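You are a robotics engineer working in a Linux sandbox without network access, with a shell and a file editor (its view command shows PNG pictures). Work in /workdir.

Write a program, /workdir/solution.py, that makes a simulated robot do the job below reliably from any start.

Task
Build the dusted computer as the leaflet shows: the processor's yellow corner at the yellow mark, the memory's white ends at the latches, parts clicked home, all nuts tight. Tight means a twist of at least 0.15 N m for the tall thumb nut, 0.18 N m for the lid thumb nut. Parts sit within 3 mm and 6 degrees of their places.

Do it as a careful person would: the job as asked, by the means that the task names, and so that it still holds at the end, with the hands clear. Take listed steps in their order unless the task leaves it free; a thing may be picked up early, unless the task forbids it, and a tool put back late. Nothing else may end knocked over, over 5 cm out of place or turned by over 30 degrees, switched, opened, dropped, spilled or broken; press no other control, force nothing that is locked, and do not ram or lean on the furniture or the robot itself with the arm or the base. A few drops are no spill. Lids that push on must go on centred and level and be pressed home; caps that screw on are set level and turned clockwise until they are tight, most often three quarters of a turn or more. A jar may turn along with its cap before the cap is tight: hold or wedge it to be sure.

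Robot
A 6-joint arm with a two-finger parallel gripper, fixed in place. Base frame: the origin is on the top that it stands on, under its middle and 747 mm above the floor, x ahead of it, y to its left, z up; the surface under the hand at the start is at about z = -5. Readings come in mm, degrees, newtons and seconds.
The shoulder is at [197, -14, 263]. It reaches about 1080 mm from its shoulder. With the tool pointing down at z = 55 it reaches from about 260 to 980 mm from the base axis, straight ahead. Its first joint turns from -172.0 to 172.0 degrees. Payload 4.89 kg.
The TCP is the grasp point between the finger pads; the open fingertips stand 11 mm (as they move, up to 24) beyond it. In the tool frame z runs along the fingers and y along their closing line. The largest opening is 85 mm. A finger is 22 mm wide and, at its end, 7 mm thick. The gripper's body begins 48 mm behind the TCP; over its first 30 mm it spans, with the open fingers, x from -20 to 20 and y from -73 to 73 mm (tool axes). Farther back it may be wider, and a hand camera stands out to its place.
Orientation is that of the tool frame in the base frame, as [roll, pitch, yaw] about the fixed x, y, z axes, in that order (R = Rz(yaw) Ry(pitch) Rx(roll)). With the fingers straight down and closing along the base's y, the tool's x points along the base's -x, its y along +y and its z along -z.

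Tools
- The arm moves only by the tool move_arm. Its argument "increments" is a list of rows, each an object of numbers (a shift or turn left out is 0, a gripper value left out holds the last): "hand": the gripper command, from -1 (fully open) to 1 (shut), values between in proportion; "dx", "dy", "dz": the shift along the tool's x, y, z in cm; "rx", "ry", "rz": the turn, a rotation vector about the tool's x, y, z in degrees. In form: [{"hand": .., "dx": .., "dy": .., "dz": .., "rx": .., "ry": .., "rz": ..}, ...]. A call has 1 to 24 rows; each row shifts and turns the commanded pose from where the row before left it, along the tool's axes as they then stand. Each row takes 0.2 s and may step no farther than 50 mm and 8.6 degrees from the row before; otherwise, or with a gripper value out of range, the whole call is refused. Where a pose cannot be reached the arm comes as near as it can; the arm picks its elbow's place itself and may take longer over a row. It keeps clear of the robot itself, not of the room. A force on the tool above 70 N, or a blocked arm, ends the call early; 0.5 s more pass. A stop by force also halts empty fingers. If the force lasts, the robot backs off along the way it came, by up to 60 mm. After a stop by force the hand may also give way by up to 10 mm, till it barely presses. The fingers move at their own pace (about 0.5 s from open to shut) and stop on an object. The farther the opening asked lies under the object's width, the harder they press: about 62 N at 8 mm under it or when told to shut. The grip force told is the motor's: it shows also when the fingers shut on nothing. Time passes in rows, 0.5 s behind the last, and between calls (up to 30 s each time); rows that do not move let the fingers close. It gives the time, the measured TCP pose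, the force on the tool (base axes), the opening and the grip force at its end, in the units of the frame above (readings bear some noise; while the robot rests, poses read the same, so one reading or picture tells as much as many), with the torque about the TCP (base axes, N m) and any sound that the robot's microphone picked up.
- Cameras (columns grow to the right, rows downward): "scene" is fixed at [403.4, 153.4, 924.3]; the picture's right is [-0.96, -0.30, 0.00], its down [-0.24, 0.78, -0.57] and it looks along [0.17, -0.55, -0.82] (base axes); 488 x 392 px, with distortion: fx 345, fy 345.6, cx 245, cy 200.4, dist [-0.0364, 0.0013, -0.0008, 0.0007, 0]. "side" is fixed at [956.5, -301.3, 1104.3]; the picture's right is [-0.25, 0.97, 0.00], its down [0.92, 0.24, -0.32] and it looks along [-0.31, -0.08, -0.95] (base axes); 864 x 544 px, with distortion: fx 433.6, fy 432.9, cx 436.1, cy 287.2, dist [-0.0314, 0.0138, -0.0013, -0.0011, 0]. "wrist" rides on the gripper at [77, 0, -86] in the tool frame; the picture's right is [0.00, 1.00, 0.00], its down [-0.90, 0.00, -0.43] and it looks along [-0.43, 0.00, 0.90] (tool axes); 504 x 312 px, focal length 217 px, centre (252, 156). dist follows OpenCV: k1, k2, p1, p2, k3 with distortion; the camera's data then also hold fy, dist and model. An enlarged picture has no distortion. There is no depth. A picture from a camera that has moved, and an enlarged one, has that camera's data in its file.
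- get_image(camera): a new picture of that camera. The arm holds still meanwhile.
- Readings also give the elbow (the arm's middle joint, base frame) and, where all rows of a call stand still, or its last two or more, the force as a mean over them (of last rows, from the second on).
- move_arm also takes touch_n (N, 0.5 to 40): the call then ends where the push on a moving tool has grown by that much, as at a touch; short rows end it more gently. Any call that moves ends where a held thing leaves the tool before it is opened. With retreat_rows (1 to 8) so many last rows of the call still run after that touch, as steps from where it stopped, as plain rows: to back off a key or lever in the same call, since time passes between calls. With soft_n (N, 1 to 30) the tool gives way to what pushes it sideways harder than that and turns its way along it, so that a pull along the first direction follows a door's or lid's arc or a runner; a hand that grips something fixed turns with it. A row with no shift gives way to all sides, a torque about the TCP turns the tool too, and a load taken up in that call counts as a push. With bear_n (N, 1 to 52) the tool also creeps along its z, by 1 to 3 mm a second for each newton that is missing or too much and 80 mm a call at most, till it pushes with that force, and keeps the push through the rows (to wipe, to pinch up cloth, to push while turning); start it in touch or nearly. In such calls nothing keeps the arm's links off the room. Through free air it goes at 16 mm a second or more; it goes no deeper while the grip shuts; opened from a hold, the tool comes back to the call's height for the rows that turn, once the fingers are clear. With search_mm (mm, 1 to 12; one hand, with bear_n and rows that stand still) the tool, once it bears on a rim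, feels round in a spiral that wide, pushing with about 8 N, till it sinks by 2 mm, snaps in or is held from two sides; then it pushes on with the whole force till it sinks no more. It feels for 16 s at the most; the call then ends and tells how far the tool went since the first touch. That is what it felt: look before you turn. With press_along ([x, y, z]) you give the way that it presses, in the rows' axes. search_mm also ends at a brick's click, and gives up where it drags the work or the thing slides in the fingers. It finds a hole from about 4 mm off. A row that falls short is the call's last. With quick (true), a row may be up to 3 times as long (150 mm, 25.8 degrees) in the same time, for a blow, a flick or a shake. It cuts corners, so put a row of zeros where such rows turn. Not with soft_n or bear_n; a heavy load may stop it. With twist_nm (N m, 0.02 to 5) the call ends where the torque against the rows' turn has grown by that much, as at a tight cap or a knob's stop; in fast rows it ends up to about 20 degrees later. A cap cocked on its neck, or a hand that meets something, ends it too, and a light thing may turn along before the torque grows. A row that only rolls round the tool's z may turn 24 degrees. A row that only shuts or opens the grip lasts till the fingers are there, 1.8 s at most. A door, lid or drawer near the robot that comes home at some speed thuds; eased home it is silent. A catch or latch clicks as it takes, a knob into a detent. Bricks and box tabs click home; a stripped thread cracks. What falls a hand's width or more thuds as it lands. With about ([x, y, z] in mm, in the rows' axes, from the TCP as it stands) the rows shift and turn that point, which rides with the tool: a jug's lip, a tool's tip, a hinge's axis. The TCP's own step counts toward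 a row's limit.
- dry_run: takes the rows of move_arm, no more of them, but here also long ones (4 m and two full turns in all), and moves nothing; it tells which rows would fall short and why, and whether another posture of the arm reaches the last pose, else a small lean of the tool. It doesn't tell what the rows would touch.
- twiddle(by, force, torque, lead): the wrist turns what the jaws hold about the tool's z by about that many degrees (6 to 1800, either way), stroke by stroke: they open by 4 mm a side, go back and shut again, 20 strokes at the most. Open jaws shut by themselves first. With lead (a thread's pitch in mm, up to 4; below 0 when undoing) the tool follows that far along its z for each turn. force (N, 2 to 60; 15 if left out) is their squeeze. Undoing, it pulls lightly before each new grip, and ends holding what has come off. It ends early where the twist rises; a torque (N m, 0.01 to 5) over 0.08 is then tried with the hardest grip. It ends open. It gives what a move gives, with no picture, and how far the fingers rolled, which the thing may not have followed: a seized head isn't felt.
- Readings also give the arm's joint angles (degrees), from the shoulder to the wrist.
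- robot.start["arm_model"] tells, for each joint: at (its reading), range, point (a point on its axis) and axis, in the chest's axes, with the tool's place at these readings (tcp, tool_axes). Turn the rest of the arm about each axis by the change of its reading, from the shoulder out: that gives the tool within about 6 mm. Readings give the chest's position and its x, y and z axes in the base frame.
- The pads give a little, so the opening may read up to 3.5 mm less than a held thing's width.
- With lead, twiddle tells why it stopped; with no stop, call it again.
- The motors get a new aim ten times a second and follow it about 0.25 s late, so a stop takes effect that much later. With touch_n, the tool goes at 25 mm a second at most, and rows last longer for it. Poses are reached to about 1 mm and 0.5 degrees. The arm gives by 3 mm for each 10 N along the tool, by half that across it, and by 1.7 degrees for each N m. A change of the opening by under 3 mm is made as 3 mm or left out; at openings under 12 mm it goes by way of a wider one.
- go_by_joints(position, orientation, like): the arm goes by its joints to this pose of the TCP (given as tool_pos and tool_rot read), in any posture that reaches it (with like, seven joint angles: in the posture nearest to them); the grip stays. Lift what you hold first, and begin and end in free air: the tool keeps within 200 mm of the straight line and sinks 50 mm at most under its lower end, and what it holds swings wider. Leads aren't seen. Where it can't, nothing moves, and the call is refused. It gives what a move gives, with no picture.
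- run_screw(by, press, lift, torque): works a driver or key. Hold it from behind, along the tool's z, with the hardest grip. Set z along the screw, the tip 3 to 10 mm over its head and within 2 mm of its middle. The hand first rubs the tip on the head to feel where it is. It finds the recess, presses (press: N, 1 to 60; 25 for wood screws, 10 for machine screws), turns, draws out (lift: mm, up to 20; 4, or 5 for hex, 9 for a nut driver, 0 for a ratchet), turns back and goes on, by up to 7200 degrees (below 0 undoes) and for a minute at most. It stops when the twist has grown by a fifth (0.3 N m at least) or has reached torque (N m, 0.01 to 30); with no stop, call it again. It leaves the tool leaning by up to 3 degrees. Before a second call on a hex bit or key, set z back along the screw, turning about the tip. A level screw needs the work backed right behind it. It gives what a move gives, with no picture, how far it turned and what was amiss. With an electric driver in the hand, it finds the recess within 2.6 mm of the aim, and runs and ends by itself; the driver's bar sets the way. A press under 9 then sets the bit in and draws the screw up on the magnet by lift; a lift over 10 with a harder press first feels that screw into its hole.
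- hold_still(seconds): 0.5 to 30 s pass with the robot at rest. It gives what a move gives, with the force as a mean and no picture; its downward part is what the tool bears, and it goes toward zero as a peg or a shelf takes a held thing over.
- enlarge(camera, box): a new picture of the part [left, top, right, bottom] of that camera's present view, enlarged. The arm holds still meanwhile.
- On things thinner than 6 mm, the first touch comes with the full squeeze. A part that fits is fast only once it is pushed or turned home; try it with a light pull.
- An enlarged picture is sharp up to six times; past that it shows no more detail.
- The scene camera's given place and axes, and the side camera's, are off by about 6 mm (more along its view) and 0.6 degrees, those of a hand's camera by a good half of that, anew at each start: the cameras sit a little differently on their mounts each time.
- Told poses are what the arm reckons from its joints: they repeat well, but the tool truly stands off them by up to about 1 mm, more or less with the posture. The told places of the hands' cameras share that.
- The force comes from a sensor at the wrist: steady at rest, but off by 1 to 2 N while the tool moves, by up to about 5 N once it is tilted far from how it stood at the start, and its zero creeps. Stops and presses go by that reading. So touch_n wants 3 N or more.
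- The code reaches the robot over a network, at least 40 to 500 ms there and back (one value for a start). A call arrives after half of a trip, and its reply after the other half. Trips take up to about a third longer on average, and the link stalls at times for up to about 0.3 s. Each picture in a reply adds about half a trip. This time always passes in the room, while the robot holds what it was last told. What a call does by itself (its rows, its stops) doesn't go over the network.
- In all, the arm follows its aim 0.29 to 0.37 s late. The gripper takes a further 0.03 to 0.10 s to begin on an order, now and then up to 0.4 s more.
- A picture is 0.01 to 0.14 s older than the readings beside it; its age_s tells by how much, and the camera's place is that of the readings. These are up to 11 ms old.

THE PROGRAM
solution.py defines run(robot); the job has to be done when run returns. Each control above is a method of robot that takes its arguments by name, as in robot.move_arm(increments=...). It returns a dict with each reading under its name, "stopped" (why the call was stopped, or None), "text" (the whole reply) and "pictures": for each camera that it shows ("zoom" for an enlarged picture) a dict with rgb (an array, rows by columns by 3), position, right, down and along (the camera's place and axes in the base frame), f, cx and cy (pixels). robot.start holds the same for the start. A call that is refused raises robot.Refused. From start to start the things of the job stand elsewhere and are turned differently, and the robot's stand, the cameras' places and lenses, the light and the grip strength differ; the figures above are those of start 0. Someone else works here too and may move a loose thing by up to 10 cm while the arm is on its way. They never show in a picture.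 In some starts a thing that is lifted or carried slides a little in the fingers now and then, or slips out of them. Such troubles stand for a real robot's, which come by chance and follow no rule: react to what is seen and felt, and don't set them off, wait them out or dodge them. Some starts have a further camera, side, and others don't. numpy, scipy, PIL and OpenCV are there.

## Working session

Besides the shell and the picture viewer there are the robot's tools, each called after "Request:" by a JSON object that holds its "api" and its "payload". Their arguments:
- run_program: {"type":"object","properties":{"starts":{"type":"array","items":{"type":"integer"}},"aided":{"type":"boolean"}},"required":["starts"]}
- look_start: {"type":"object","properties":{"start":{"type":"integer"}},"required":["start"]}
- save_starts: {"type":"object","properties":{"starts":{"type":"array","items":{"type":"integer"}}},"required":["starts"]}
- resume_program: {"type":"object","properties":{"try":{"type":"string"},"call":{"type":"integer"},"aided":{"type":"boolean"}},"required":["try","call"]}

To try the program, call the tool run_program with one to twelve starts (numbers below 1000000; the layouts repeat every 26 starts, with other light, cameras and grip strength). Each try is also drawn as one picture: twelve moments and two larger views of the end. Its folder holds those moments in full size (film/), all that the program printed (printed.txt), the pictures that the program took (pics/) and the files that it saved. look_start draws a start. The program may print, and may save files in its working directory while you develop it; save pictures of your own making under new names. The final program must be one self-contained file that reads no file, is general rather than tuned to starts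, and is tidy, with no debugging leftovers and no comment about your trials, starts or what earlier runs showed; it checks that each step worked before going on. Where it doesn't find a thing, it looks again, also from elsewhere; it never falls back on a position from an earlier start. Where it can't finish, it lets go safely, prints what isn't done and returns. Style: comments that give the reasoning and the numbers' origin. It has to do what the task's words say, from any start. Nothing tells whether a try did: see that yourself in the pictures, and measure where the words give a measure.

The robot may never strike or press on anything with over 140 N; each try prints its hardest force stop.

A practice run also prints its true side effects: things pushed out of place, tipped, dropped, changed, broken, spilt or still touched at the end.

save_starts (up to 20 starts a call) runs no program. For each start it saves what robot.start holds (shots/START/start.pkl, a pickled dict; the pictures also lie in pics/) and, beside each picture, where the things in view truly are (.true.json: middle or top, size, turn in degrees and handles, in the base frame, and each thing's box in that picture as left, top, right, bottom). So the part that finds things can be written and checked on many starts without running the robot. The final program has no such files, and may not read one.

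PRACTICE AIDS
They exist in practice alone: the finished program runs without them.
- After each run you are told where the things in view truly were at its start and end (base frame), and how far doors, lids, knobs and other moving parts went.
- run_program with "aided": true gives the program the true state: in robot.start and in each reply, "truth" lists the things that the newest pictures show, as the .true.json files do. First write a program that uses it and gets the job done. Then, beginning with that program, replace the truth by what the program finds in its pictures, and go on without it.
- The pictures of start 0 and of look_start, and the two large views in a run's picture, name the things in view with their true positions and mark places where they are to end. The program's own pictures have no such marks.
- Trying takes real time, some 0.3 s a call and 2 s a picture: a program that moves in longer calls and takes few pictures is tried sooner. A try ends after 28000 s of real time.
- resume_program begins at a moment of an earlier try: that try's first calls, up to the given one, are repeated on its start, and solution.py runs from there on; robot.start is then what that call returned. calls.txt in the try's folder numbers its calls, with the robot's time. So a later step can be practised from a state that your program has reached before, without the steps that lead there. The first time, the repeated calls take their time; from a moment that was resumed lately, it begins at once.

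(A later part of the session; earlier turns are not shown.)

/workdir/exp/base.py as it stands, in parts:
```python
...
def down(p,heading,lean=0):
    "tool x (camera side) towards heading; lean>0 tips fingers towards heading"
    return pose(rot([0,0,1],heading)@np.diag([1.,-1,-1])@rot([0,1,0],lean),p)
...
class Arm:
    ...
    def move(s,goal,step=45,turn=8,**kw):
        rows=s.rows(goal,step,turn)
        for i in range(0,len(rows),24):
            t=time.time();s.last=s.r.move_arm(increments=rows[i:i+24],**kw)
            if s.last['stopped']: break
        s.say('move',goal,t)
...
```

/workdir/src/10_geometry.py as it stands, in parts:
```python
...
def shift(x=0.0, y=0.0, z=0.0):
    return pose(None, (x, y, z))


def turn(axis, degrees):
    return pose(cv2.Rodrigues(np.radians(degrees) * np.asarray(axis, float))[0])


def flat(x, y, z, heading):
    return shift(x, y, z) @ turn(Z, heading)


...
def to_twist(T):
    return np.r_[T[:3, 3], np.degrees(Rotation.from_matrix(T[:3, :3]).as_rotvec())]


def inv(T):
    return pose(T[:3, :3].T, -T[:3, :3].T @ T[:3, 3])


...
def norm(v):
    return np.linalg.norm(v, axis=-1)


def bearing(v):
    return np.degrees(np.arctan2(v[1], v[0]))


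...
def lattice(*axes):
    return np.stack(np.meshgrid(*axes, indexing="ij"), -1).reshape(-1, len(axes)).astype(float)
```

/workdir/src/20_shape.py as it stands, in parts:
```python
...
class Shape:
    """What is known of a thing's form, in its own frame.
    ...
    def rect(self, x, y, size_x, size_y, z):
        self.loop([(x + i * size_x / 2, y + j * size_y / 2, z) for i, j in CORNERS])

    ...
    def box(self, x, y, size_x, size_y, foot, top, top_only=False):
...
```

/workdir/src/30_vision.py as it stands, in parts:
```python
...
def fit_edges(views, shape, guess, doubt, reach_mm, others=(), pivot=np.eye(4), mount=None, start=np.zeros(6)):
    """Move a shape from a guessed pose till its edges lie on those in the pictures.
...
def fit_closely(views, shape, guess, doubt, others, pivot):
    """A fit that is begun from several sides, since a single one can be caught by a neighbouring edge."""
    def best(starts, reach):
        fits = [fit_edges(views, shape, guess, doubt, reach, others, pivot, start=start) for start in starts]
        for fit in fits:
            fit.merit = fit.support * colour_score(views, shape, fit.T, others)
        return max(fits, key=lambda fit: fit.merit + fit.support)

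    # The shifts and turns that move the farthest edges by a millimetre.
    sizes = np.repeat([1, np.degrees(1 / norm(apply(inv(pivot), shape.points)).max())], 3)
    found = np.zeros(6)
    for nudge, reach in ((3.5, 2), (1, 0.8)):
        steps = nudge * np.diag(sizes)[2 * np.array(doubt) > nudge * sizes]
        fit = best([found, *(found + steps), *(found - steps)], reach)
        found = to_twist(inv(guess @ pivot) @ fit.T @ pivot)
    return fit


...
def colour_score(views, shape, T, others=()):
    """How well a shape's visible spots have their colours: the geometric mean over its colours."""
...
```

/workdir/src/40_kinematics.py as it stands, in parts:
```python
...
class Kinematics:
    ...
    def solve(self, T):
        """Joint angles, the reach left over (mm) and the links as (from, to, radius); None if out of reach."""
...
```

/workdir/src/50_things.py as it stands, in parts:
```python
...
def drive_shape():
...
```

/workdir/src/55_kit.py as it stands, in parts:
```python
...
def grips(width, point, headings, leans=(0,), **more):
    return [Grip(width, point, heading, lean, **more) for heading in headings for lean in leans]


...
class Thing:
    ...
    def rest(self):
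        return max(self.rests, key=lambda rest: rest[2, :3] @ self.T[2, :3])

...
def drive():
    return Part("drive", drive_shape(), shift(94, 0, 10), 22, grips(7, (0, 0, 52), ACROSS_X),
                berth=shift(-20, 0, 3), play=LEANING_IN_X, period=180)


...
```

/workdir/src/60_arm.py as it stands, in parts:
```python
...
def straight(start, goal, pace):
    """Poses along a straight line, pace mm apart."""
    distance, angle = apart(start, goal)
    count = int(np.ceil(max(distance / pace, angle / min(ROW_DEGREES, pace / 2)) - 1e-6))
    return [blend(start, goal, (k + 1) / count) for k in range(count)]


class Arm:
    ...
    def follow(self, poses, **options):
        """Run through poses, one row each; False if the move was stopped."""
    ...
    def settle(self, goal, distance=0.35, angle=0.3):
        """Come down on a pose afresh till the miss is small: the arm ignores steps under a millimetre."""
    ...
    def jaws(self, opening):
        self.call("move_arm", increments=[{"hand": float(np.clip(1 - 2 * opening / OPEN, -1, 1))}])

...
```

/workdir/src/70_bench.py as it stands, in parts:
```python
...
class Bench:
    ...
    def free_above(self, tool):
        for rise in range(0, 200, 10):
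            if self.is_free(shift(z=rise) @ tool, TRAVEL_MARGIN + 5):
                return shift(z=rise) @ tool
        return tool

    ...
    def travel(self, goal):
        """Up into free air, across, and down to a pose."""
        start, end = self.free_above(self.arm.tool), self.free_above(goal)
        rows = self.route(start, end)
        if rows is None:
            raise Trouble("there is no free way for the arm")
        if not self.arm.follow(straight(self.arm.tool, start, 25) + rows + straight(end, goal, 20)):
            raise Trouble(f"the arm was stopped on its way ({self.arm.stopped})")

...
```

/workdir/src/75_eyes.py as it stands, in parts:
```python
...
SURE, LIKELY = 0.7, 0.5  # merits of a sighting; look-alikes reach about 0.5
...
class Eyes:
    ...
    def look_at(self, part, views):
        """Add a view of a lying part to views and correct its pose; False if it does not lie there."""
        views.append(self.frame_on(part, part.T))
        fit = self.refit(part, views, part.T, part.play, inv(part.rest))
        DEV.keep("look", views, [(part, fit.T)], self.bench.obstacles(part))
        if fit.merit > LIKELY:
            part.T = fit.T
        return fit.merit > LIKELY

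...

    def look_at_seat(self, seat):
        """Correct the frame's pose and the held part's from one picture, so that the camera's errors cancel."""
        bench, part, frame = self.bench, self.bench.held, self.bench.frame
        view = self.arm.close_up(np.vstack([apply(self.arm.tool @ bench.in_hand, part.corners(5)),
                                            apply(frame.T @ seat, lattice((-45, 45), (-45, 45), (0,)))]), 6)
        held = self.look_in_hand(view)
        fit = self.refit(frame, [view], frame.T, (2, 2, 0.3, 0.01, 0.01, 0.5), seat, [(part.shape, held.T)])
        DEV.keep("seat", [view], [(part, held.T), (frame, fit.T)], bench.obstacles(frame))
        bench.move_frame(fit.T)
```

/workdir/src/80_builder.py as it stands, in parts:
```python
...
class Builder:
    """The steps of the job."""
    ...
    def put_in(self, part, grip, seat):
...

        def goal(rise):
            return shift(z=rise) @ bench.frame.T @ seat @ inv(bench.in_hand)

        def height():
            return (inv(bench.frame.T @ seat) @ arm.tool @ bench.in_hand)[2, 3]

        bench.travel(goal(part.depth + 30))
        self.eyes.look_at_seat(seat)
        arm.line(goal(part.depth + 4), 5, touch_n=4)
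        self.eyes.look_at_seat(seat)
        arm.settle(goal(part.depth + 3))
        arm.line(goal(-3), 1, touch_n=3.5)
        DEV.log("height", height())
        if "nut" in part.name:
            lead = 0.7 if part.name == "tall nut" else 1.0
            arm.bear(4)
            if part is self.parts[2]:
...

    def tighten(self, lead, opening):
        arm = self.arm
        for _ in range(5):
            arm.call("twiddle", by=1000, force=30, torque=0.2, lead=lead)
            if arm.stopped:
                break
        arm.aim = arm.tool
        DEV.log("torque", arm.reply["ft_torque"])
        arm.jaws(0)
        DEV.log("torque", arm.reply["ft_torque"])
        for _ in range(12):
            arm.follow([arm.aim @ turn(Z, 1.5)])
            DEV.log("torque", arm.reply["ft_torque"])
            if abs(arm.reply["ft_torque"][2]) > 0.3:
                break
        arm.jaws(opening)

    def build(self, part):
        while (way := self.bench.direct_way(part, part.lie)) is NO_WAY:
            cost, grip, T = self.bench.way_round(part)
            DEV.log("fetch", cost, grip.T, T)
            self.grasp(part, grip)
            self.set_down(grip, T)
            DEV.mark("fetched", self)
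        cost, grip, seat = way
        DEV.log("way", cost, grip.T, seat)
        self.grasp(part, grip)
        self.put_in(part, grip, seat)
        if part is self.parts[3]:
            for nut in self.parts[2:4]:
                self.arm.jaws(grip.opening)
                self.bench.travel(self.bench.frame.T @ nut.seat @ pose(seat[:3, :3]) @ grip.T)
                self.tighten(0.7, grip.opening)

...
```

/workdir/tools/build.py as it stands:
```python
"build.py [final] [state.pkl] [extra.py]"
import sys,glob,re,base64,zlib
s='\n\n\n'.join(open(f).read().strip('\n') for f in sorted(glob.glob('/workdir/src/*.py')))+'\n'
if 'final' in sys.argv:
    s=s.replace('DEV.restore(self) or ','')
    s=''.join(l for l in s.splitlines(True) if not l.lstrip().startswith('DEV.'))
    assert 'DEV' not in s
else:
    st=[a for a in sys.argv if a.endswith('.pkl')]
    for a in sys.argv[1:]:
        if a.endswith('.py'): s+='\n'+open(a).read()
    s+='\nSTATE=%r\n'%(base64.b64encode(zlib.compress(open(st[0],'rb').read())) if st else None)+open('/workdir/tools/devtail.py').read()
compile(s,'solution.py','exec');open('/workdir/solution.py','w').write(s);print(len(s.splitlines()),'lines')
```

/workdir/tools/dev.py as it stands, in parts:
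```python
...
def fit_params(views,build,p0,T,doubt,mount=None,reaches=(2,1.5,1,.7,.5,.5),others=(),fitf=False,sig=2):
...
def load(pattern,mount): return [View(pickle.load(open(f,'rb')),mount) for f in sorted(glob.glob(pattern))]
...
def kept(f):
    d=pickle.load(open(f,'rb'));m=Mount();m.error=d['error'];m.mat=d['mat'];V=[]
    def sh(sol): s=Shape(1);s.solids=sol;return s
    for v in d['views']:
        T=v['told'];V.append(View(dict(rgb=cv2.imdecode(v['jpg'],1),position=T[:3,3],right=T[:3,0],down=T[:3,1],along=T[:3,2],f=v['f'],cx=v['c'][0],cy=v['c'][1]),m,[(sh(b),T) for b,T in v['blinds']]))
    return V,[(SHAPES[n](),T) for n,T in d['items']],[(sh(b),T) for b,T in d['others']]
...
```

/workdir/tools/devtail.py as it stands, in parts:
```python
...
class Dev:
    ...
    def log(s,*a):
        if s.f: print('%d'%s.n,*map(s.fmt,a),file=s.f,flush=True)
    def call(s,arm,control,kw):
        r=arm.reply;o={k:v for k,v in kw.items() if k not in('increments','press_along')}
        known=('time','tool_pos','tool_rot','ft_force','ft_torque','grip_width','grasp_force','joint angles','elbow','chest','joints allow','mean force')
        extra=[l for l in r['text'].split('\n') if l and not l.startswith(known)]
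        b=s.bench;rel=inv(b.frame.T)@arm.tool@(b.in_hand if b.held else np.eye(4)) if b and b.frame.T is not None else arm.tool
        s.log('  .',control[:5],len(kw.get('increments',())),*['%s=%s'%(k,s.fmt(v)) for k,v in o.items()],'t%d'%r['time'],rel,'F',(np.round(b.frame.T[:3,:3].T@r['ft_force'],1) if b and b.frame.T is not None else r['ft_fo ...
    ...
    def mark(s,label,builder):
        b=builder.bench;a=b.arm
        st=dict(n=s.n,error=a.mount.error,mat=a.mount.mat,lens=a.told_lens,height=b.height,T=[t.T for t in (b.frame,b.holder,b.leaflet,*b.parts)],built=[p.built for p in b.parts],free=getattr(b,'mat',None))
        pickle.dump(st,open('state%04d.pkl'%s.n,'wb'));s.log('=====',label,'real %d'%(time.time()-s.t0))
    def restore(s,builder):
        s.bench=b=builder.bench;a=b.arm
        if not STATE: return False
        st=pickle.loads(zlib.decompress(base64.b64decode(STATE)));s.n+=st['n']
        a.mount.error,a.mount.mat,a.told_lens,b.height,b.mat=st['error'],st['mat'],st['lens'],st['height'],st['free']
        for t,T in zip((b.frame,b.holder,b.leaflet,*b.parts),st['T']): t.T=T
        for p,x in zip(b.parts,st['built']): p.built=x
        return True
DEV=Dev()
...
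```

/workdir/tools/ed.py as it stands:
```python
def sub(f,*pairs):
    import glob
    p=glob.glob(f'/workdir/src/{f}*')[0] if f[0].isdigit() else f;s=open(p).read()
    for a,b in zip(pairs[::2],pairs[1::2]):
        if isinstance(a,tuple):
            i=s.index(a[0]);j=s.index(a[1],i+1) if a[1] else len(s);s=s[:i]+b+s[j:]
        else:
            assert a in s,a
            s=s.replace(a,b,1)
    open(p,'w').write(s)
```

View /workdir/out/m.png

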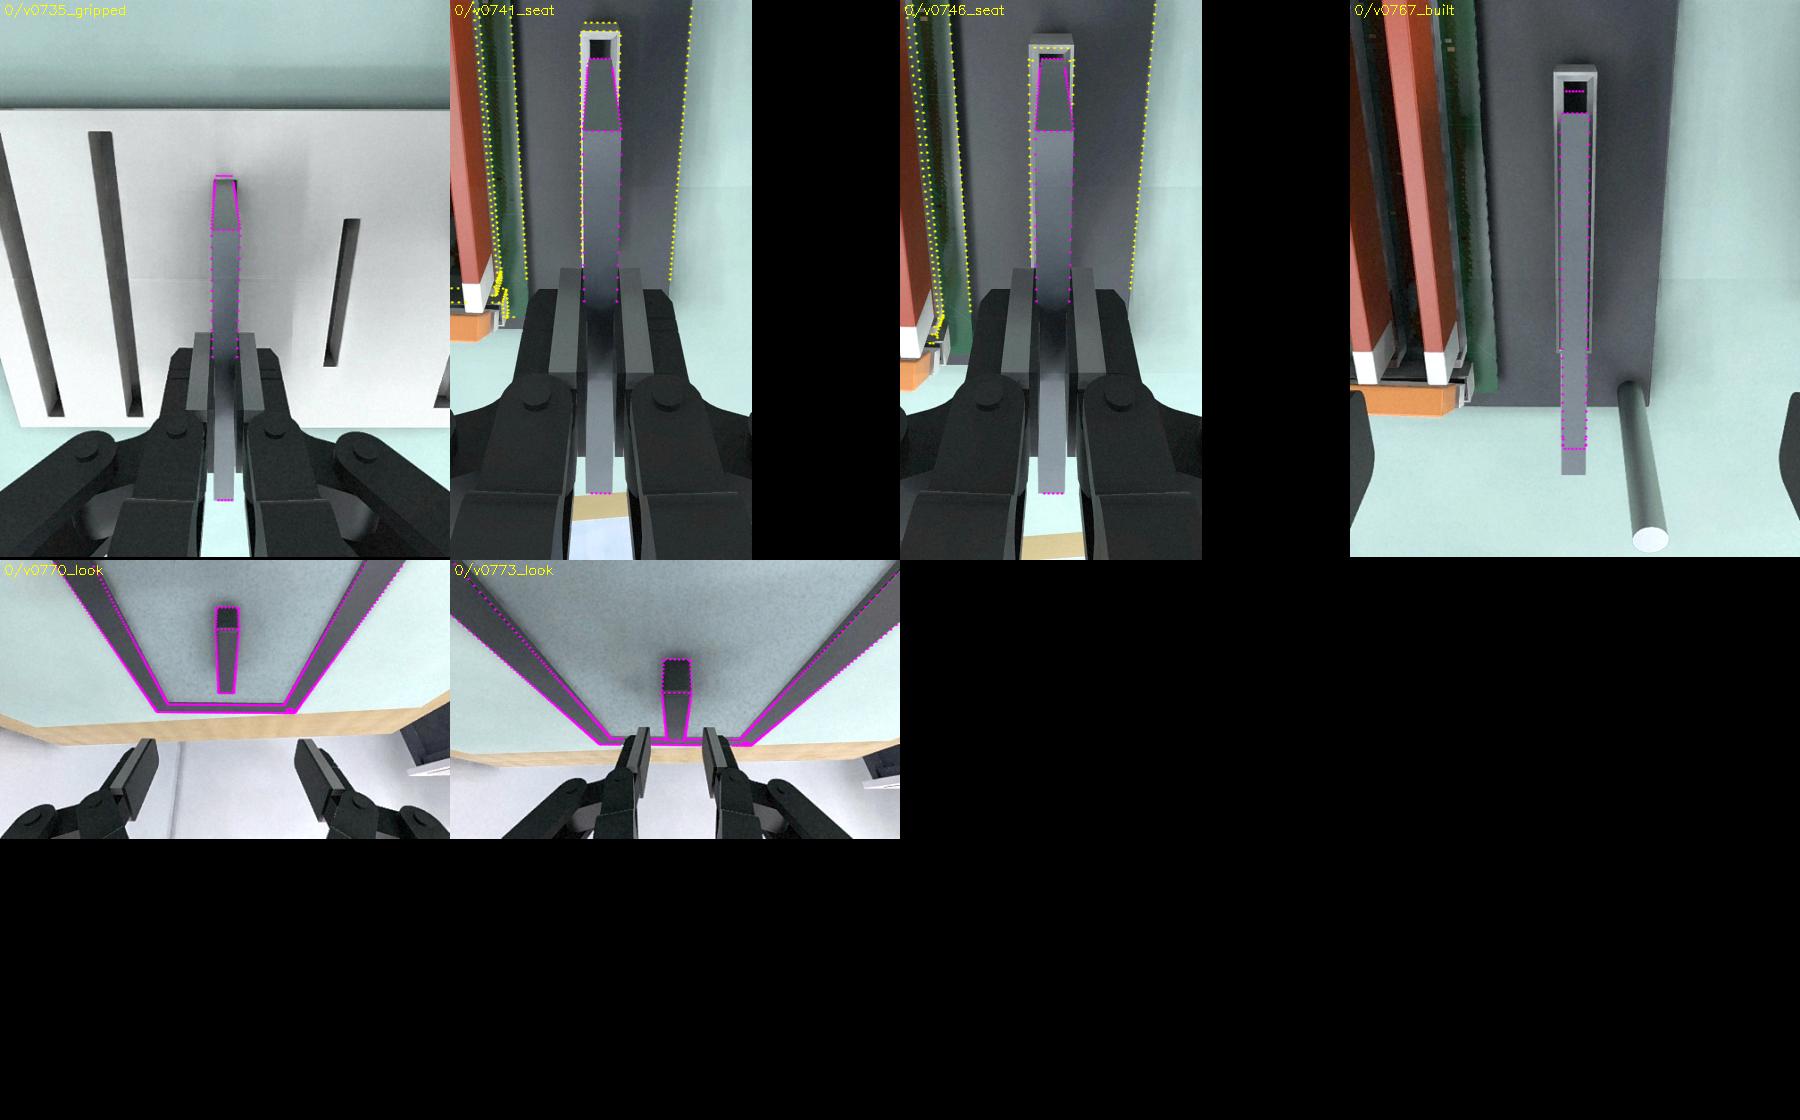

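```bash
cd /workdir && python3 - <<'E'
exec(open('tools/ed.py').read())
sub('30',('    def best(starts, reach):','    # The shifts and turns that move'),'''    def offset(fit):
        return to_twist(inv(guess @ pivot) @ fit.T @ pivot)

    def best(starts, reach):
        fits = [fit_edges(views, shape, guess, doubt, reach, others, pivot, start=start) for start in starts]
        for fit in fits:
            fit.merit = fit.support * colour_score(views, shape, fit.T, others)
        return max(fits, key=lambda fit: fit.support + fit.merit / 4 - 0.02 * norm(offset(fit) / doubt) ** 2)

''','        found = to_twist(inv(guess @ pivot) @ fit.T @ pivot)\n','        found = offset(fit)\n')
sub('75','def look_at_seat(self, seat):','def look_at_seat(self, seat, span, doubt):','lattice((-45, 45), (-45, 45), (0,))','lattice((-span, span), (-span, span), (0,))','(2, 2, 0.3, 0.01, 0.01, 0.5)','(doubt, doubt, 0.2, 0.01, 0.01, doubt / 4)',
'''        if fit.merit > LIKELY:
            part.T = fit.T
        return fit.merit > LIKELY''','''        if fit.merit > 0.35:
            part.T = fit.T
        return fit.merit > 0.35''')
sub('80','''        self.eyes.look_at_seat(seat)
        arm.line''','''        self.eyes.look_at_seat(seat, 90, 2)
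        arm.line''','self.eyes.look_at_seat(seat)','self.eyes.look_at_seat(seat, 45, 0.5)',
('    def tighten(','    def build('),'''    def tighten(self, lead, opening):
        arm = self.arm
        for _ in range(5):
            arm.call("twiddle", by=1000, force=30, torque=0.07, lead=lead)
            if arm.stopped:
                break
        arm.aim = arm.tool
        DEV.mark("run down", self)

''')
E
python3 tools/build.py runs/017_start0/state0713.pkl
```

```text
1623 lines
```

Request:
{"api": "resume_program", "payload": {"try": "017_start0", "call": 713, "aided": true}}

```text
start 0: the program ran to its end; ended at 1623 s after 198 calls; force stops 0; side effects: none; picture: runs/019_start0/film.png
truly, at the start (base frame, mm): computer frame middle [602.0, -449.0, 47.0], turned 127.0 degrees; processor middle [290.0, -174.0, 22.0], turned 133.0 degrees; heat sink middle [782.0, -345.0, 10.0], turned -52.0 degrees; window lid middle [843.0, -692.0, 9.0], turned 127.0 degrees; tall thumb nut middle [547.0, -182.0, 6.0], turned -175.0 degrees; tall thumb nut middle [598.0, -137.0, 6.0], turned 117.0 degrees; cooling fan middle [913.0, -514.0, 2.0], turned -162.0 degrees; memory stick middle [451.0, -289.0, 15.0], turned 133.0 degrees; memory stick middle [424.0, -259.0, 15.0], turned 133.0 degrees; network card middle [359.0, -190.0, 23.0], turned 43.0 degrees; power module middle [522.0, -114.0, 1.0], turned 109.0 degrees; solid state drive middle [394.0, -227.0, 33.0], turned 133.0 degrees; lid thumb nut middle [500.0, -36.0, 3.0], turned 118.0 degrees; lid thumb nut middle [450.0, -83.0, 3.0], turned -10.0 degrees; leaflet middle [374.0, -582.0, 128.0], turned 138.0 degrees; parts holder middle [380.0, -213.0, 8.0], turned 133.0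 degrees
truly, at the end (base frame, mm): computer frame middle [602.0, -447.0, 47.0], turned 127.0 degrees; heat sink middle [612.0, -489.0, 36.0], turned -54.0 degrees; window lid middle [601.0, -446.0, 99.0], turned 127.0 degrees; tall thumb nut middle [576.0, -516.0, 43.0], turned -110.0 degrees; tall thumb nut middle [646.0, -463.0, 42.0], turned -129.0 degrees; cooling fan middle [612.0, -489.0, 52.0], turned 127.0 degrees; memory stick middle [581.0, -440.0, 30.0], turned 127.0 degrees; memory stick middle [566.0, -419.0, 30.0], turned 127.0 degrees; network card middle [694.0, -453.0, 38.0], turned 127.0 degrees; power module middle [643.0, -388.0, 35.0], turned 126.0 degrees; solid state drive middle [545.0, -372.0, 42.0], turned 127.0 degrees; lid thumb nut middle [458.0, -405.0, 97.0], turned 74.0 degrees; lid thumb nut middle [746.0, -489.0, 97.0], turned -31.0 degrees; leaflet middle [374.0, -582.0, 128.0], turned 138.0 degrees
```

```bash
cd /workdir && bash tools/lg "drive" 400 | grep -E "=====|bear_n|TOUCH|Trouble|twid|heard|torque" | cut -c1-200
```

```text
715 ===== drive real 1
752   . move_ 24 touch_n=3.5 t1240 <93.3 0 13.3|-0.1 0.2 0.1> F [-0.3 -0.3 0.6] w 6.8 61.4 stopped in row 24: TOUCH
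753   . move_ 4 bear_n=10 t1242 <93.2 0 13.1|0 0 -0.1> F [2.0 -0.2 10.0] w 6.8 61.5
754   . move_ 4 bear_n=20 t1244 <93.8 0.1 12.2|0 0.1 -0.1> F [5.7 0.3 19.8] w 6.8 60.7 heard: snap
755   . move_ 4 bear_n=25 t1246 <93.8 0 12.2|0 0.1 -0.1> F [7.4 0 24.7] w 6.8 61.5
766 ===== lid real 58
801   . move_ 20 touch_n=3.5 t1314 <0.7 0 89.8|-0.1 0.1 -0.1> F [0.7 -0.2 -0.3] w 16.0 61.5 stopped in row 20: TOUCH
806 ===== lid nut real 104
850   . move_ 17 touch_n=3.5 t1374 <120.2 89.2 97.1|-0.1 0.2 -160.0> F [-0.4 -2.4 -0.7] w 27.6 61.3 stopped in row 13: TOUCH
851   . move_ 4 bear_n=4 t1376 <120.2 89.2 97.1|0.1 0.4 -159.9> F [0 -4.6 5.3] w 27.6 61.2
852   . twidd 0 by=1000 force=30 torque=0.07 lead=1.0 t1441 <120.6 89.2 94.8|0 0.2 120.2> F [-0.6 -0.4 0.3] w 40.8 0 fingers rolled: 980.0 strokes: 6
853   . twidd 0 by=1000 force=30 torque=0.07 lead=1.0 t1465 <120.8 88.3 94.6|0.2 -0.2 -155.7> F [-1.0 -0.2 0.5] w 40.8 0.1 fingers rolled: 79.0 strokes: 3 stopped: the twist at the wrist rose to the t
853 ===== run down real 243
862 ===== lid nut real 248
899   . move_ 17 touch_n=3.5 t1518 <-120.1 -90.7 97.0|-0.1 -0.2 -160.2> F [-1.5 -2.7 0] w 26.0 61.9 stopped in row 13: TOUCH
900   . move_ 4 bear_n=4 t1520 <-120.1 -90.7 97.0|-0.1 -0.1 -160.2> F [0.5 -0.9 4.2] w 26.0 61.9
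901   . twidd 0 by=1000 force=30 torque=0.07 lead=1.0 t1588 <-120.3 -91.1 95.1|-0.4 -0.1 -160.4> F [-1.2 -1.0 0.2] w 38.8 0.1 fingers rolled: 900.0 strokes: 6
902   . twidd 0 by=1000 force=30 torque=0.07 lead=1.0 t1614 <-119.0 -92.2 94.9|-0.5 0.3 -95.8> F [-0.7 -0.9 0.1] w 39.2 0.1 fingers rolled: 127.0 strokes: 3 stopped: the twist at the wrist rose to the
902 ===== run down real 397
```

```bash
cd /workdir
cat > exp/tw.py <<'E'
def work(self):
    DEV.restore(self);arm=self.arm;b=self.bench
    nut=self.parts[-1]
    T=b.frame.T@nut.seat
    goal=flat(*T[:3,3],bearing(arm.tool[:3,0]))@nut.grips[0].T
    arm.settle(goal)
    def tq(l):
        arm.rest();DEV.log('TQ',l,bearing(arm.tool[:3,0]),str(arm.reply['ft_torque']),arm.force,arm.opening)
    tq('open');arm.jaws(0);tq('shut');z=arm.reply['ft_torque'][2]
    for k in range(30):
        arm.follow([arm.aim@turn(Z,3)]);DEV.log('TM',str(arm.reply['ft_torque']));tq(k)
        if abs(arm.reply['ft_torque'][2]-z)>0.6: break
    tq('wait');arm.jaws(40);tq('open');arm.jaws(0);tq('shut')
    for k in range(10):
        arm.follow([arm.aim@turn(Z,1.5)]);tq(k)
        if abs(arm.reply['ft_torque'][2]-z)>0.6: break
    arm.jaws(40)
Builder.work=work
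E
sed -i 's/shift(94, 0, 10), 22/shift(94, 0, 12), 20/' src/55_kit.py; python3 tools/build.py runs/019_start0/state0902.pkl exp/tw.py
```

```text
1642 lines
```

Request:
{"api": "resume_program", "payload": {"try": "019_start0", "call": 902}}

```text
start 0: the program ran to its end; ended at 1697 s after 64 calls; force stops 0; side effects: none; picture: runs/020_start0/film.png
truly, at the start (base frame, mm): computer frame middle [602.0, -449.0, 47.0], turned 127.0 degrees; processor middle [290.0, -174.0, 22.0], turned 133.0 degrees; heat sink middle [782.0, -345.0, 10.0], turned -52.0 degrees; window lid middle [843.0, -692.0, 9.0], turned 127.0 degrees; tall thumb nut middle [547.0, -182.0, 6.0], turned -175.0 degrees; tall thumb nut middle [598.0, -137.0, 6.0], turned 117.0 degrees; cooling fan middle [913.0, -514.0, 2.0], turned -162.0 degrees; memory stick middle [451.0, -289.0, 15.0], turned 133.0 degrees; memory stick middle [424.0, -259.0, 15.0], turned 133.0 degrees; network card middle [359.0, -190.0, 23.0], turned 43.0 degrees; power module middle [522.0, -114.0, 1.0], turned 109.0 degrees; solid state drive middle [394.0, -227.0, 33.0], turned 133.0 degrees; lid thumb nut middle [500.0, -36.0, 3.0], turned 118.0 degrees; lid thumb nut middle [450.0, -83.0, 3.0], turned -10.0 degrees; leaflet middle [374.0, -582.0, 128.0], turned 138.0 degrees; parts holder middle [380.0, -213.0, 8.0], turned 133.0 degrees
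truly, at the end (base frame, mm): computer frame middle [602.0, -447.0, 47.0], turned 127.0 degrees; heat sink middle [612.0, -489.0, 36.0], turned -54.0 degrees; window lid middle [601.0, -447.0, 99.0], turned 127.0 degrees; tall thumb nut middle [576.0, -516.0, 43.0], turned -110.0 degrees; tall thumb nut middle [647.0, -463.0, 42.0], turned -129.0 degrees; cooling fan middle [612.0, -489.0, 52.0], turned 126.0 degrees; memory stick middle [581.0, -440.0, 30.0], turned 127.0 degrees; memory stick middle [566.0, -419.0, 30.0], turned 127.0 degrees; network card middle [694.0, -453.0, 38.0], turned 127.0 degrees; power module middle [648.0, -385.0, 33.0], turned 127.0 degrees; solid state drive middle [545.0, -372.0, 42.0], turned 127.0 degrees; lid thumb nut middle [458.0, -405.0, 97.0], turned 74.0 degrees; lid thumb nut middle [746.0, -489.0, 96.0], turned -87.0 degrees; leaflet middle [374.0, -582.0, 128.0], turned 138.0 degrees
```

```bash
cd /workdir && grep -E "TQ|heard|stopped" $(bash tools/l)/log.txt | cut -d' ' -f3- | cut -c1-150; grep TM $(bash tools/l)/log.txt | awk '{printf $5}'
```

```text
open 50.00 [0.01, 0.17, -0.01] [1.20 0.10 0.10] 39.20
shut 49.80 [0.01, 0.2, -0.05] [0.80 0.10 0.00] 27.60
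0 46.80 [0.21, 0.35, -0.09] [0.50 0.30 1.20] 27.60
1 44.00 [-0.03, 0.02, -0.09] [2.10 -1.00 -0.20] 27.20
2 40.80 [-0.05, -0.02, -0.05] [-1.70 2.20 0.40] 26.00
3 37.80 [-0.1, 0.06, -0.01] [-4.30 1.60 1.60] 26.00
4 35.20 [0.35, 0.4, -0.01] [-2.20 -1.00 -0.10] 26.00
5 32.10 [0.24, 0.35, 0.06] [-5.20 3.20 2.20] 26.00
6 29.10 [0.35, 0.43, 0.11] [-4.30 1.60 1.00] 26.00
7 26.30 [-0.15, 0.12, 0.08] [-5.00 3.60 1.60] 26.00
8 23.30 [-0.05, 0.02, 0.16] [-4.20 2.40 0.40] 26.00
9 20.40 [0.05, 0.47, 0.26] [-4.80 3.50 2.20] 26.00
10 17.30 [0.0, 0.0, 0.12] [-4.10 2.10 0.30] 26.00
11 14.30 [-0.13, 0.04, 0.17] [-3.30 1.40 0.10] 26.00
12 11.40 [-0.03, 0.13, 0.2] [-2.80 1.50 0.00] 26.00
13 8.40 [0.4, 0.12, 0.17] [-0.80 1.50 0.20] 26.00
14 5.40 [0.03, 0.38, 0.29] [-1.60 3.20 0.20] 26.00
15 2.50 [-0.1, 0.03, 0.22] [-0.90 1.90 0.10] 26.00
16 -0.70 [0.37, 0.3, 0.35] [-1.40 3.80 1.20] 26.00
17 -3.30 [-0.12, 0.45, 0.43] [-1.00 3.80 0.00] 26.00
18 -6.30 [0.1, 0.06, 0.24] [-1.80 2.70 -0.30] 26.00
19 -9.20 [-0.02, 0.16, 0.28] [-2.00 1.90 0.00] 26.00
20 -12.30 [0.47, -0.04, 0.37] [-1.50 2.10 0.10] 26.40
21 -15.10 [-0.06, 0.19, 0.53] [-0.80 4.40 0.00] 26.40
22 -18.10 [0.3, 0.16, 0.42] [-2.40 2.40 0.50] 26.40
23 -21.00 [0.27, -0.01, 0.58] [-0.80 3.90 0.00] 26.40
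wait -21.20 [-0.04, 0.26, 0.5] [-0.40 3.70 0.40] 26.40
open -22.30 [0.07, 0.19, 0.0] [1.40 -0.40 0.10] 40.00
shut -21.50 [0.33, -0.19, 0.35] [3.90 0.90 0.10] 26.40
0 -22.60 [-0.11, 0.26, 0.57] [4.10 3.50 0.00] 26.40
0.12]0.05]-0.07]0.11]0.12]0.17]0.15]0.2]0.2]0.29]0.29]0.33]0.41]0.42]0.46]0.5]0.44]0.54]0.69]0.73]0.74]0.67]0.84]0.82]
```

```bash
cd /workdir && cat > exp/tw.py <<'E'
def work(self):
    DEV.restore(self);arm=self.arm;b=self.bench
    for nut,lim in ((self.parts[3],0.5),(self.parts[2],2.0)):
        T=b.frame.T@nut.seat;g=nut.grips[0]
        out=bearing(T[:3,3]-arm.kinematics.root)
        arm.jaws(36)
        goal=min((flat(*T[:3,3],out+h)@g.T for h in range(0,360,20)),key=lambda t:abs(arm.kinematics.solve(t)[0][6]+100) if arm.kinematics.solve(t) else 999)
        b.travel(goal);arm.settle(goal)
        arm.rest();z=arm.reply['ft_torque'][2];arm.jaws(0)
        for k in range(40):
            arm.follow([arm.aim@turn(Z,5)]);a=arm.reply['ft_torque'][2]-z;arm.rest();c=arm.reply['ft_torque'][2]-z;arm.rest()
            DEV.log('TQ',5*k+5,a,c,arm.reply['ft_torque'][2]-z,arm.opening)
            if c>lim: break
        DEV.log('TXT',repr(arm.reply['text']),list(arm.reply))
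        arm.jaws(36)
Builder.work=work
E
python3 tools/build.py runs/013_start0/state0408.pkl exp/tw.py
```

```text
1640 lines
```

Request:
{"api": "resume_program", "payload": {"try": "013_start0", "call": 408}}

```text
start 0: the program ran to its end; ended at 974 s after 132 calls; force stops 0; side effects: none; picture: runs/021_start0/film.png
truly, at the start (base frame, mm): computer frame middle [602.0, -449.0, 47.0], turned 127.0 degrees; processor middle [290.0, -174.0, 22.0], turned 133.0 degrees; heat sink middle [782.0, -345.0, 10.0], turned -52.0 degrees; window lid middle [843.0, -692.0, 9.0], turned 127.0 degrees; tall thumb nut middle [547.0, -182.0, 6.0], turned -175.0 degrees; tall thumb nut middle [598.0, -137.0, 6.0], turned 117.0 degrees; cooling fan middle [913.0, -514.0, 2.0], turned -162.0 degrees; memory stick middle [451.0, -289.0, 15.0], turned 133.0 degrees; memory stick middle [424.0, -259.0, 15.0], turned 133.0 degrees; network card middle [359.0, -190.0, 23.0], turned 43.0 degrees; power module middle [522.0, -114.0, 1.0], turned 109.0 degrees; solid state drive middle [394.0, -227.0, 33.0], turned 133.0 degrees; lid thumb nut middle [500.0, -36.0, 3.0], turned 118.0 degrees; lid thumb nut middle [450.0, -83.0, 3.0], turned -10.0 degrees; leaflet middle [374.0, -582.0, 128.0], turned 138.0 degrees; parts holder middle [380.0, -213.0, 8.0], turned 133.0 degrees
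truly, at the end (base frame, mm): computer frame middle [601.0, -448.0, 47.0], turned 127.0 degrees; heat sink middle [611.0, -490.0, 36.0], turned -54.0 degrees; window lid middle [843.0, -692.0, 9.0], turned 127.0 degrees; tall thumb nut middle [576.0, -517.0, 42.0], turned 48.0 degrees; tall thumb nut middle [646.0, -464.0, 42.0], turned -128.0 degrees; cooling fan middle [913.0, -514.0, 2.0], turned -162.0 degrees; memory stick middle [451.0, -289.0, 15.0], turned 133.0 degrees; memory stick middle [424.0, -259.0, 15.0], turned 133.0 degrees; network card middle [359.0, -190.0, 23.0], turned 43.0 degrees; power module middle [522.0, -114.0, 1.0], turned 109.0 degrees; solid state drive middle [394.0, -227.0, 33.0], turned 133.0 degrees; lid thumb nut middle [500.0, -36.0, 3.0], turned 118.0 degrees; lid thumb nut middle [450.0, -83.0, 3.0], turned -10.0 degrees; leaflet middle [374.0, -582.0, 128.0], turned 138.0 degrees; parts holder middle [380.0, -213.0, 8.0], turned 133.0 degrees
^^^^^^
  File "solution.py", line 1006, in follow
    self.call("move_arm", increments=rows, **options)
    ~~~~~~~~~^^^^^^^^^^^^^^^^^^^^^^^^^^^^^^^^^^^^^^^^
  File "solution.py", line 989, in call
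    self._note(getattr(self.robot, control)(**arguments))
               ~~~~~~~~~~~~~~~~~~~~~~~~~~~~^^^^^^^^^^^^^
  File "solution.py", line 1593, in f
    s.n+=1;r=getattr(robot,name)(**kw);s.take(r);return r
             ~~~~~~~~~~~~~~~~~~~^^^^^^
           ~~~~~~~~~~~~^^
Refused: row 1 steps farther than a row can; nothing moved
```

```bash
cd /workdir && grep -E "TQ|heard|stopped|TXT" $(bash tools/l)/log.txt | cut -d' ' -f3- | cut -c1-700 | tr '\n' ';'
```

```text
5 0.12 0.07 0.07 24.40;10 0.15 0.10 0.09 24.40;15 0.16 0.08 0.08 24.40;20 0.15 0.09 0.08 24.40;25 0.15 0.07 0.04 24.40;30 0.15 0.04 0.06 24.40;35 0.15 0.11 0.09 24.40;40 0.19 0.11 0.10 24.40;45 0.19 0.10 0.10 24.40;50 0.17 0.09 0.09 24.40;55 0.20 0.10 0.10 24.40;60 0.19 0.11 0.10 24.40;65 0.19 0.10 0.11 24.40;70 0.21 0.12 0.09 24.40;75 0.21 0.09 0.03 24.40;80 0.21 0.10 0.11 24.40;85 0.21 0.10 0.10 24.40;90 0.21 0.11 0.11 24.40;95 0.23 0.12 0.11 24.40;100 0.24 0.12 0.11 24.40;105 0.26 0.11 0.09 24.40;110 0.27 0.13 0.11 24.40;115 0.28 0.12 0.11 24.40;120 0.32 0.13 0.12 24.40;125 0.34 0.14 0.14 24.40;130 0.34 0.14 0.13 24.40;135 0.31 0.15 0.12 24.40;140 0.39 0.19 0.16 24.40;145 0.34 0.16 0.14 24.40;150 0.36 0.17 0.15 24.40;155 0.38 0.22 0.15 24.40;160 0.39 0.16 0.18 24.40;165 0.41 0.20 0.17 24.40;170 0.43 0.24 0.22 24.40;175 0.49 0.20 0.19 24.40;180 0.47 0.25 0.20 24.40;185 0.53 0.27 0.19 24.40;190 0.55 0.22 0.17 24.40;195 0.57 0.24 0.20 24.40;200 0.57 0.24 0.18 24.40;'time: 964.8\ntool_pos: [575.4, -516.6, 74.8]\ntool_rot: [-179.8, 0.3, 15.6]\nft_force: [-2.2, -1.3, 0.3]\nmean force: [-2.49, -1.01, 0.36]\nft_torque: [0.15, 0.21, 0.15]\ngrip_width: 24.4\ngrasp_force: 61.7\njoint angles: [-55.6, 46.4, 0.0, 81.1, 127.2, 90.2, 108.9]\nelbow: [240.0, -250.0, 556.0]\nchest position: [0.0, -0.0, 263.2]\nchest axes: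 [[1.0, 0.0, 0.0], [0.0, 1.0, 0.0], [0.0, 0.0, 1.0]]' [stopped text time tool_pos tool_rot ft_force mean force ft_torque grip_width grasp_force joint angles elbow chest position chest axes pictures];
```

```bash
cd /workdir && python3 - <<'E'
exec(open('tools/ed.py').read())
sub('70','self.free_above(self.arm.tool), self','self.free_above(self.arm.aim), self','straight(self.arm.tool, start, 25)','straight(self.arm.aim, start, 25)')
E
cat > exp/tw.py <<'E'
def work(self):
    DEV.restore(self);arm=self.arm;b=self.bench
    for nut,lim in ((self.parts[2],0.6),(self.parts[3],2.5),(self.parts[2],1.0)):
        T=b.frame.T@nut.seat;g=nut.grips[0]
        out=bearing(T[:3,3]-arm.kinematics.root)
        arm.jaws(36)
        goal=min((flat(*T[:3,3],out+h)@g.T for h in range(0,360,20)),key=lambda t:abs(arm.kinematics.solve(t)[0][6]+140) if arm.kinematics.solve(t) else 999)
        for s in range(2):
            b.travel(goal);arm.settle(goal)
            arm.rest();z=arm.reply['ft_torque'][2];arm.jaws(0);DEV.log('TQ\nTQ','x','NUT',nut.seat[1,3],arm.opening)
            for k in range(14):
                arm.follow([arm.aim@turn(Z,5*i) for i in (1,2,3,4)]);a=arm.reply['ft_torque'][2]-z;arm.rest();c=arm.reply['ft_torque'][2]-z
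                DEV.log('TQ',20*k+20,a,c)
                if a>lim: break
            arm.jaws(36)
            if a>lim: break
Builder.work=work
E
python3 tools/build.py runs/013_start0/state0408.pkl exp/tw.py; tail -3 runs/021_start0/calls.txt
```

```text
1641 lines
537 966.2 s move_arm
538 967.3 s move_arm
539 973.2 s move_arm
```

Request:
{"api": "resume_program", "payload": {"try": "013_start0", "call": 408}}

```text
start 0: the program ran to its end; ended at 1086 s after 167 calls; force stops 0; side effects: none; picture: runs/022_start0/film.png
truly, at the start (base frame, mm): computer frame middle [602.0, -449.0, 47.0], turned 127.0 degrees; processor middle [290.0, -174.0, 22.0], turned 133.0 degrees; heat sink middle [782.0, -345.0, 10.0], turned -52.0 degrees; window lid middle [843.0, -692.0, 9.0], turned 127.0 degrees; tall thumb nut middle [547.0, -182.0, 6.0], turned -175.0 degrees; tall thumb nut middle [598.0, -137.0, 6.0], turned 117.0 degrees; cooling fan middle [913.0, -514.0, 2.0], turned -162.0 degrees; memory stick middle [451.0, -289.0, 15.0], turned 133.0 degrees; memory stick middle [424.0, -259.0, 15.0], turned 133.0 degrees; network card middle [359.0, -190.0, 23.0], turned 43.0 degrees; power module middle [522.0, -114.0, 1.0], turned 109.0 degrees; solid state drive middle [394.0, -227.0, 33.0], turned 133.0 degrees; lid thumb nut middle [500.0, -36.0, 3.0], turned 118.0 degrees; lid thumb nut middle [450.0, -83.0, 3.0], turned -10.0 degrees; leaflet middle [374.0, -582.0, 128.0], turned 138.0 degrees; parts holder middle [380.0, -213.0, 8.0], turned 133.0 degrees
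truly, at the end (base frame, mm): computer frame middle [602.0, -448.0, 47.0], turned 127.0 degrees; heat sink middle [612.0, -490.0, 36.0], turned -54.0 degrees; window lid middle [843.0, -692.0, 9.0], turned 127.0 degrees; tall thumb nut middle [576.0, -517.0, 42.0], turned 7.0 degrees; tall thumb nut middle [647.0, -464.0, 42.0], turned -172.0 degrees; cooling fan middle [913.0, -514.0, 2.0], turned -162.0 degrees; memory stick middle [451.0, -289.0, 15.0], turned 133.0 degrees; memory stick middle [424.0, -259.0, 15.0], turned 133.0 degrees; network card middle [359.0, -190.0, 23.0], turned 43.0 degrees; power module middle [522.0, -114.0, 1.0], turned 109.0 degrees; solid state drive middle [394.0, -227.0, 33.0], turned 133.0 degrees; lid thumb nut middle [500.0, -36.0, 3.0], turned 118.0 degrees; lid thumb nut middle [450.0, -83.0, 3.0], turned -10.0 degrees; leaflet middle [374.0, -582.0, 128.0], turned 138.0 degrees; parts holder middle [380.0, -213.0, 8.0], turned 133.0 degrees
```

```bash
cd /workdir && grep -E "TQ|heard|stopped|TXT" $(bash tools/l)/log.txt | cut -d' ' -f3- | cut -c1-700 | tr '\n' ';'
```

```text
;NUT -26.00 24.00;20 0.39 0.15;40 0.62 0.24;;NUT 62.00 24.80;20 0.21 0.10;40 0.20 0.09;60 0.25 0.16;80 0.31 0.12;100 0.27 0.13;120 0.16 0.06;140 0.38 0.13;160 0.34 0.18;180 0.48 0.20;200 0.60 0.23;220 0.64 0.27;240 0.76 0.30;260 0.84 0.44;280 0.12 0.04;;NUT 62.00 24.80;20 0.10 -0.08;40 0.83 0.45;60 0.65 0.41;80 0.08 -0.03;100 0.77 0.51;120 0.22 0.02;140 0.86 0.80;160 0.16 -0.01;180 0.19 -0.05;200 0.51 0.28;220 -0.13 -0.23;240 0.64 0.57;260 -0.10 -0.16;280 0.78 0.48;;NUT -26.00 24.00;20 0.24 0.12;40 0.62 0.41;60 0.45 0.25;80 -0.13 -0.22;100 0.61 0.44;120 0.05 -0.23;140 0.72 0.29;160 0.19 0.08;180 0.82 0.49;200 0.40 0.22;220 0.02 -0.03;240 0.56 0.28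;260 0.03 -0.07;280 0.66 0.49;;NUT -26.00 23.20;20 0.49 0.25;40 -0.14 -0.23;60 0.65 0.32;80 0.09 -0.07;100 0.76 0.38;120 0.28 0.19;140 0.74 0.44;160 0.31 0.08;180 -0.06 -0.15;200 0.53 0.34;220 0.06 -0.14;240 0.73 0.38;260 0.21 0.12;280 0.52 0.57;
```

```bash
cd /workdir
cat > /tmp/a.py <<'E'
exec(open('/workdir/tools/dev.py').read())
st=pickle.load(open('runs/017_start0/state0713.pkl','rb'));H=st['T'][1]
V=[v for f in glob.glob('runs/018_start0/v072[05]_look.pkl')+glob.glob('runs/017_start0/v072[0-5]_look.pkl') for v in kept(f)[0]]
def b(mw=8.4,ml=135,dw=8.4,dl=102,cw=6.4,cl=72,L=249.4,W=149.4):
    s=Shape(2);s.box(0,0,L,W,0,16)
    for x,w,l in((-104,mw,ml),(-64,mw,ml),(-20,dw,dl),(30,cw,cl)): s.rect(x,0,w,l,16)
    return s
s,P=fit_params(V,b,dict(mw=8.4,ml=135,dw=8.4,dl=102,cw=6.4,cl=72,L=249.4,W=149.4),H,(3,3,.3,.01,.01,1),others=[(drive_shape(),H@shift(-18,0,3))],reaches=(3,3,2,1.5,1,.7,.5,.5))
E
python3 /tmp/a.py; cat src/40_kinematics.py | sed -n 1,62p; cat tools/feas.py
```

```text
pose [ 378.66 -211.7    -3.32    0.02   -0.01  132.67] yaw 132.67 up [ 0.01 -0.01 57.3 ] support 0.92 med 0.22
mw=8.49, ml=134.80, dw=8.01, dl=101.45, cw=6.51, cl=71.47, L=249.40, W=148.16
# -------------------------------------------------------------- kinematics

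class Kinematics:
    """Closed-form joint angles for the posture that the arm starts in (elbow up, wrist outward)."""

    def __init__(self, start):
        model = start["arm_model"]
        points = np.array(model["point"]) + start["chest position"]
        across = np.array(model["axis"][1])
        in_plane = points - np.outer(points @ across, across)
        self.root = points[0]
        self.upper_arm, self.forearm = norm(in_plane[3] - in_plane[1]), norm(in_plane[4] - in_plane[3])
        tcp = np.add(model["tcp"], start["chest position"])
        self.sideways = (tcp - self.root) @ across
        self.wrist = abs((tcp - points[4]) @ model["axis"][5])
        self.hand = abs((tcp - points[5]) @ model["axis"][6])
        self.low, self.high = np.array(model["range"]).T

    def solve(self, T):
        """Joint angles, the reach left over (mm) and the links as (from, to, radius); None if out of reach."""
        tool_x, _, tool_z, tcp = T[:3].T
        wrist = tcp - self.hand * tool_z - self.root
        if norm(wrist[:2]) < self.sideways + 40:
            return None
        swing = np.arctan2(wrist[1], wrist[0]) - np.arcsin(self.sideways / norm(wrist[:2]))
        out, across = np.array([np.cos(swing), np.sin(swing), 0]), np.array([-np.sin(swing), np.cos(swing), 0])
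        pitch = np.arctan2(-tool_z @ out, -tool_z[2])
        link = np.cos(pitch) * out - np.sin(pitch) * Z
        end = wrist - self.wrist * link - self.sideways * across
        bend = (end @ end - self.upper_arm ** 2 - self.forearm ** 2) / (2 * self.upper_arm * self.forearm)
        if abs(bend) >= 1:
            return None
        elbow = np.arccos(bend)
        shoulder = np.arctan2(end @ out, end[2]) - np.arctan2(self.forearm * np.sin(elbow),
                                                              self.upper_arm + self.forearm * bend)
        roll = np.arctan2(-tool_x @ np.cross(tool_z, link), -tool_x @ link)
        joints = np.degrees([swing, shoulder, 0, elbow, shoulder + elbow - pitch, np.arccos(tool_z @ across), roll])
        if (joints < self.low).any() or (joints > self.high).any():
            return None
        knee = self.upper_arm * (np.sin(shoulder) * out + np.cos(shoulder) * Z)
        side = self.sideways * across
        links = [(side, knee + side, 60), (knee, end, 45), (end - 15 * across, end + side, 42),
                 (end + side - 15 * link, wrist, 42), (wrist - 15 * tool_z, wrist + 90 * tool_z, 42)]
        links = [(self.root + a, self.root + b, radius) for a, b, radius in links]
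        return joints, self.upper_arm + self.forearm - norm(end), links

    def tool_at(self, joints):
        swing, shoulder, _, elbow, wrist, splay, roll = np.radians(joints)
        out, across = np.array([np.cos(swing), np.sin(swing), 0]), np.array([-np.sin(swing), np.cos(swing), 0])

        def ray(angle):
            return np.sin(angle) * out + np.cos(angle) * Z

        pitch = shoulder + elbow - wrist
        link = ray(pitch + np.pi / 2)
        tool_z = np.cos(splay) * across - np.sin(splay) * ray(pitch)
        tool_x = -np.cos(roll) * link - np.sin(roll) * np.cross(tool_z, link)
        tcp = (self.root + self.upper_arm * ray(shoulder) + self.forearm * ray(shoulder + elbow)
               + self.sideways * across + self.wrist * link + self.hand * tool_z)
        return pose(np.array([tool_x, np.cross(tool_z, tool_x), tool_z]).T, tcp)


exec(open('/workdir/tools/dev.py').read())
N={'frame':'computer frame','holder':'parts holder','tall nut':'tall thumb nut','fan':'cooling fan','drive':'solid state drive','lid':'window lid','lid nut':'lid thumb nut'}
class A: pass
def world(i):
    a=A();a.kinematics=Kinematics(start(0));a.opening=85
    parts=[processor(),heat_sink(),tall_nut(-26),tall_nut(62),fan(),memory(18,-104),memory(44,-64),network_card(),power_module(),drive(),lid(),lid_nut(1),lid_nut(-1)]
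    b=Bench(a,parts);T=truth(i)
    for t in (b.frame,b.holder,b.leaflet,*parts):
        L=T.get(N.get(t.name,t.name))
        if getattr(t,'berth',None) is not None: t.T=None if b.holder.T is None else b.holder.T@t.berth
        elif L: t.T=true_pose(L.pop())
    b.height=b.frame.T[2,3]-.5
    b.mat=cv2.convexHull(np.float32(np.vstack([apply(t.T,t.corners(5))[:,:2] for t in (b.frame,b.holder,b.leaflet,*parts) if t.T is not None])))
    return b
if __name__=='__main__':
  for i in range(26):
    b=world(i);o=[];t0=time.time()
    for p in b.parts:
        if p.T is not None:
            L=[]
            for _ in range(4):
                w=b.direct_way(p,p.lie)
                if w is not NO_WAY: L.append('%.0f'%w[0]);break
                w=b.way_round(p)
                if w is NO_WAY: L.append('NONE');break
                L.append('%.0f(%d:%.0f>%.0f)'%(w[0],w[1].cost,*[angle_between((T@w[1].T)[:3,2],-Z) for T in(p.T,w[2])]));p.T=w[2]
            if L[0]=='NONE' or len(L)>2 or int(L[0].split('(')[0])>(80 if p.name in('tall nut','power module') else 60) or len(L)>1 and p.name not in('tall nut','power module'): o.append(p.name.split()[0]+' '+' '.join(L))
        p.T=b.frame.T@p.seat;p.built=True
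    print(i,'%.0fs'%(time.time()-t0),'; '.join(o))
```

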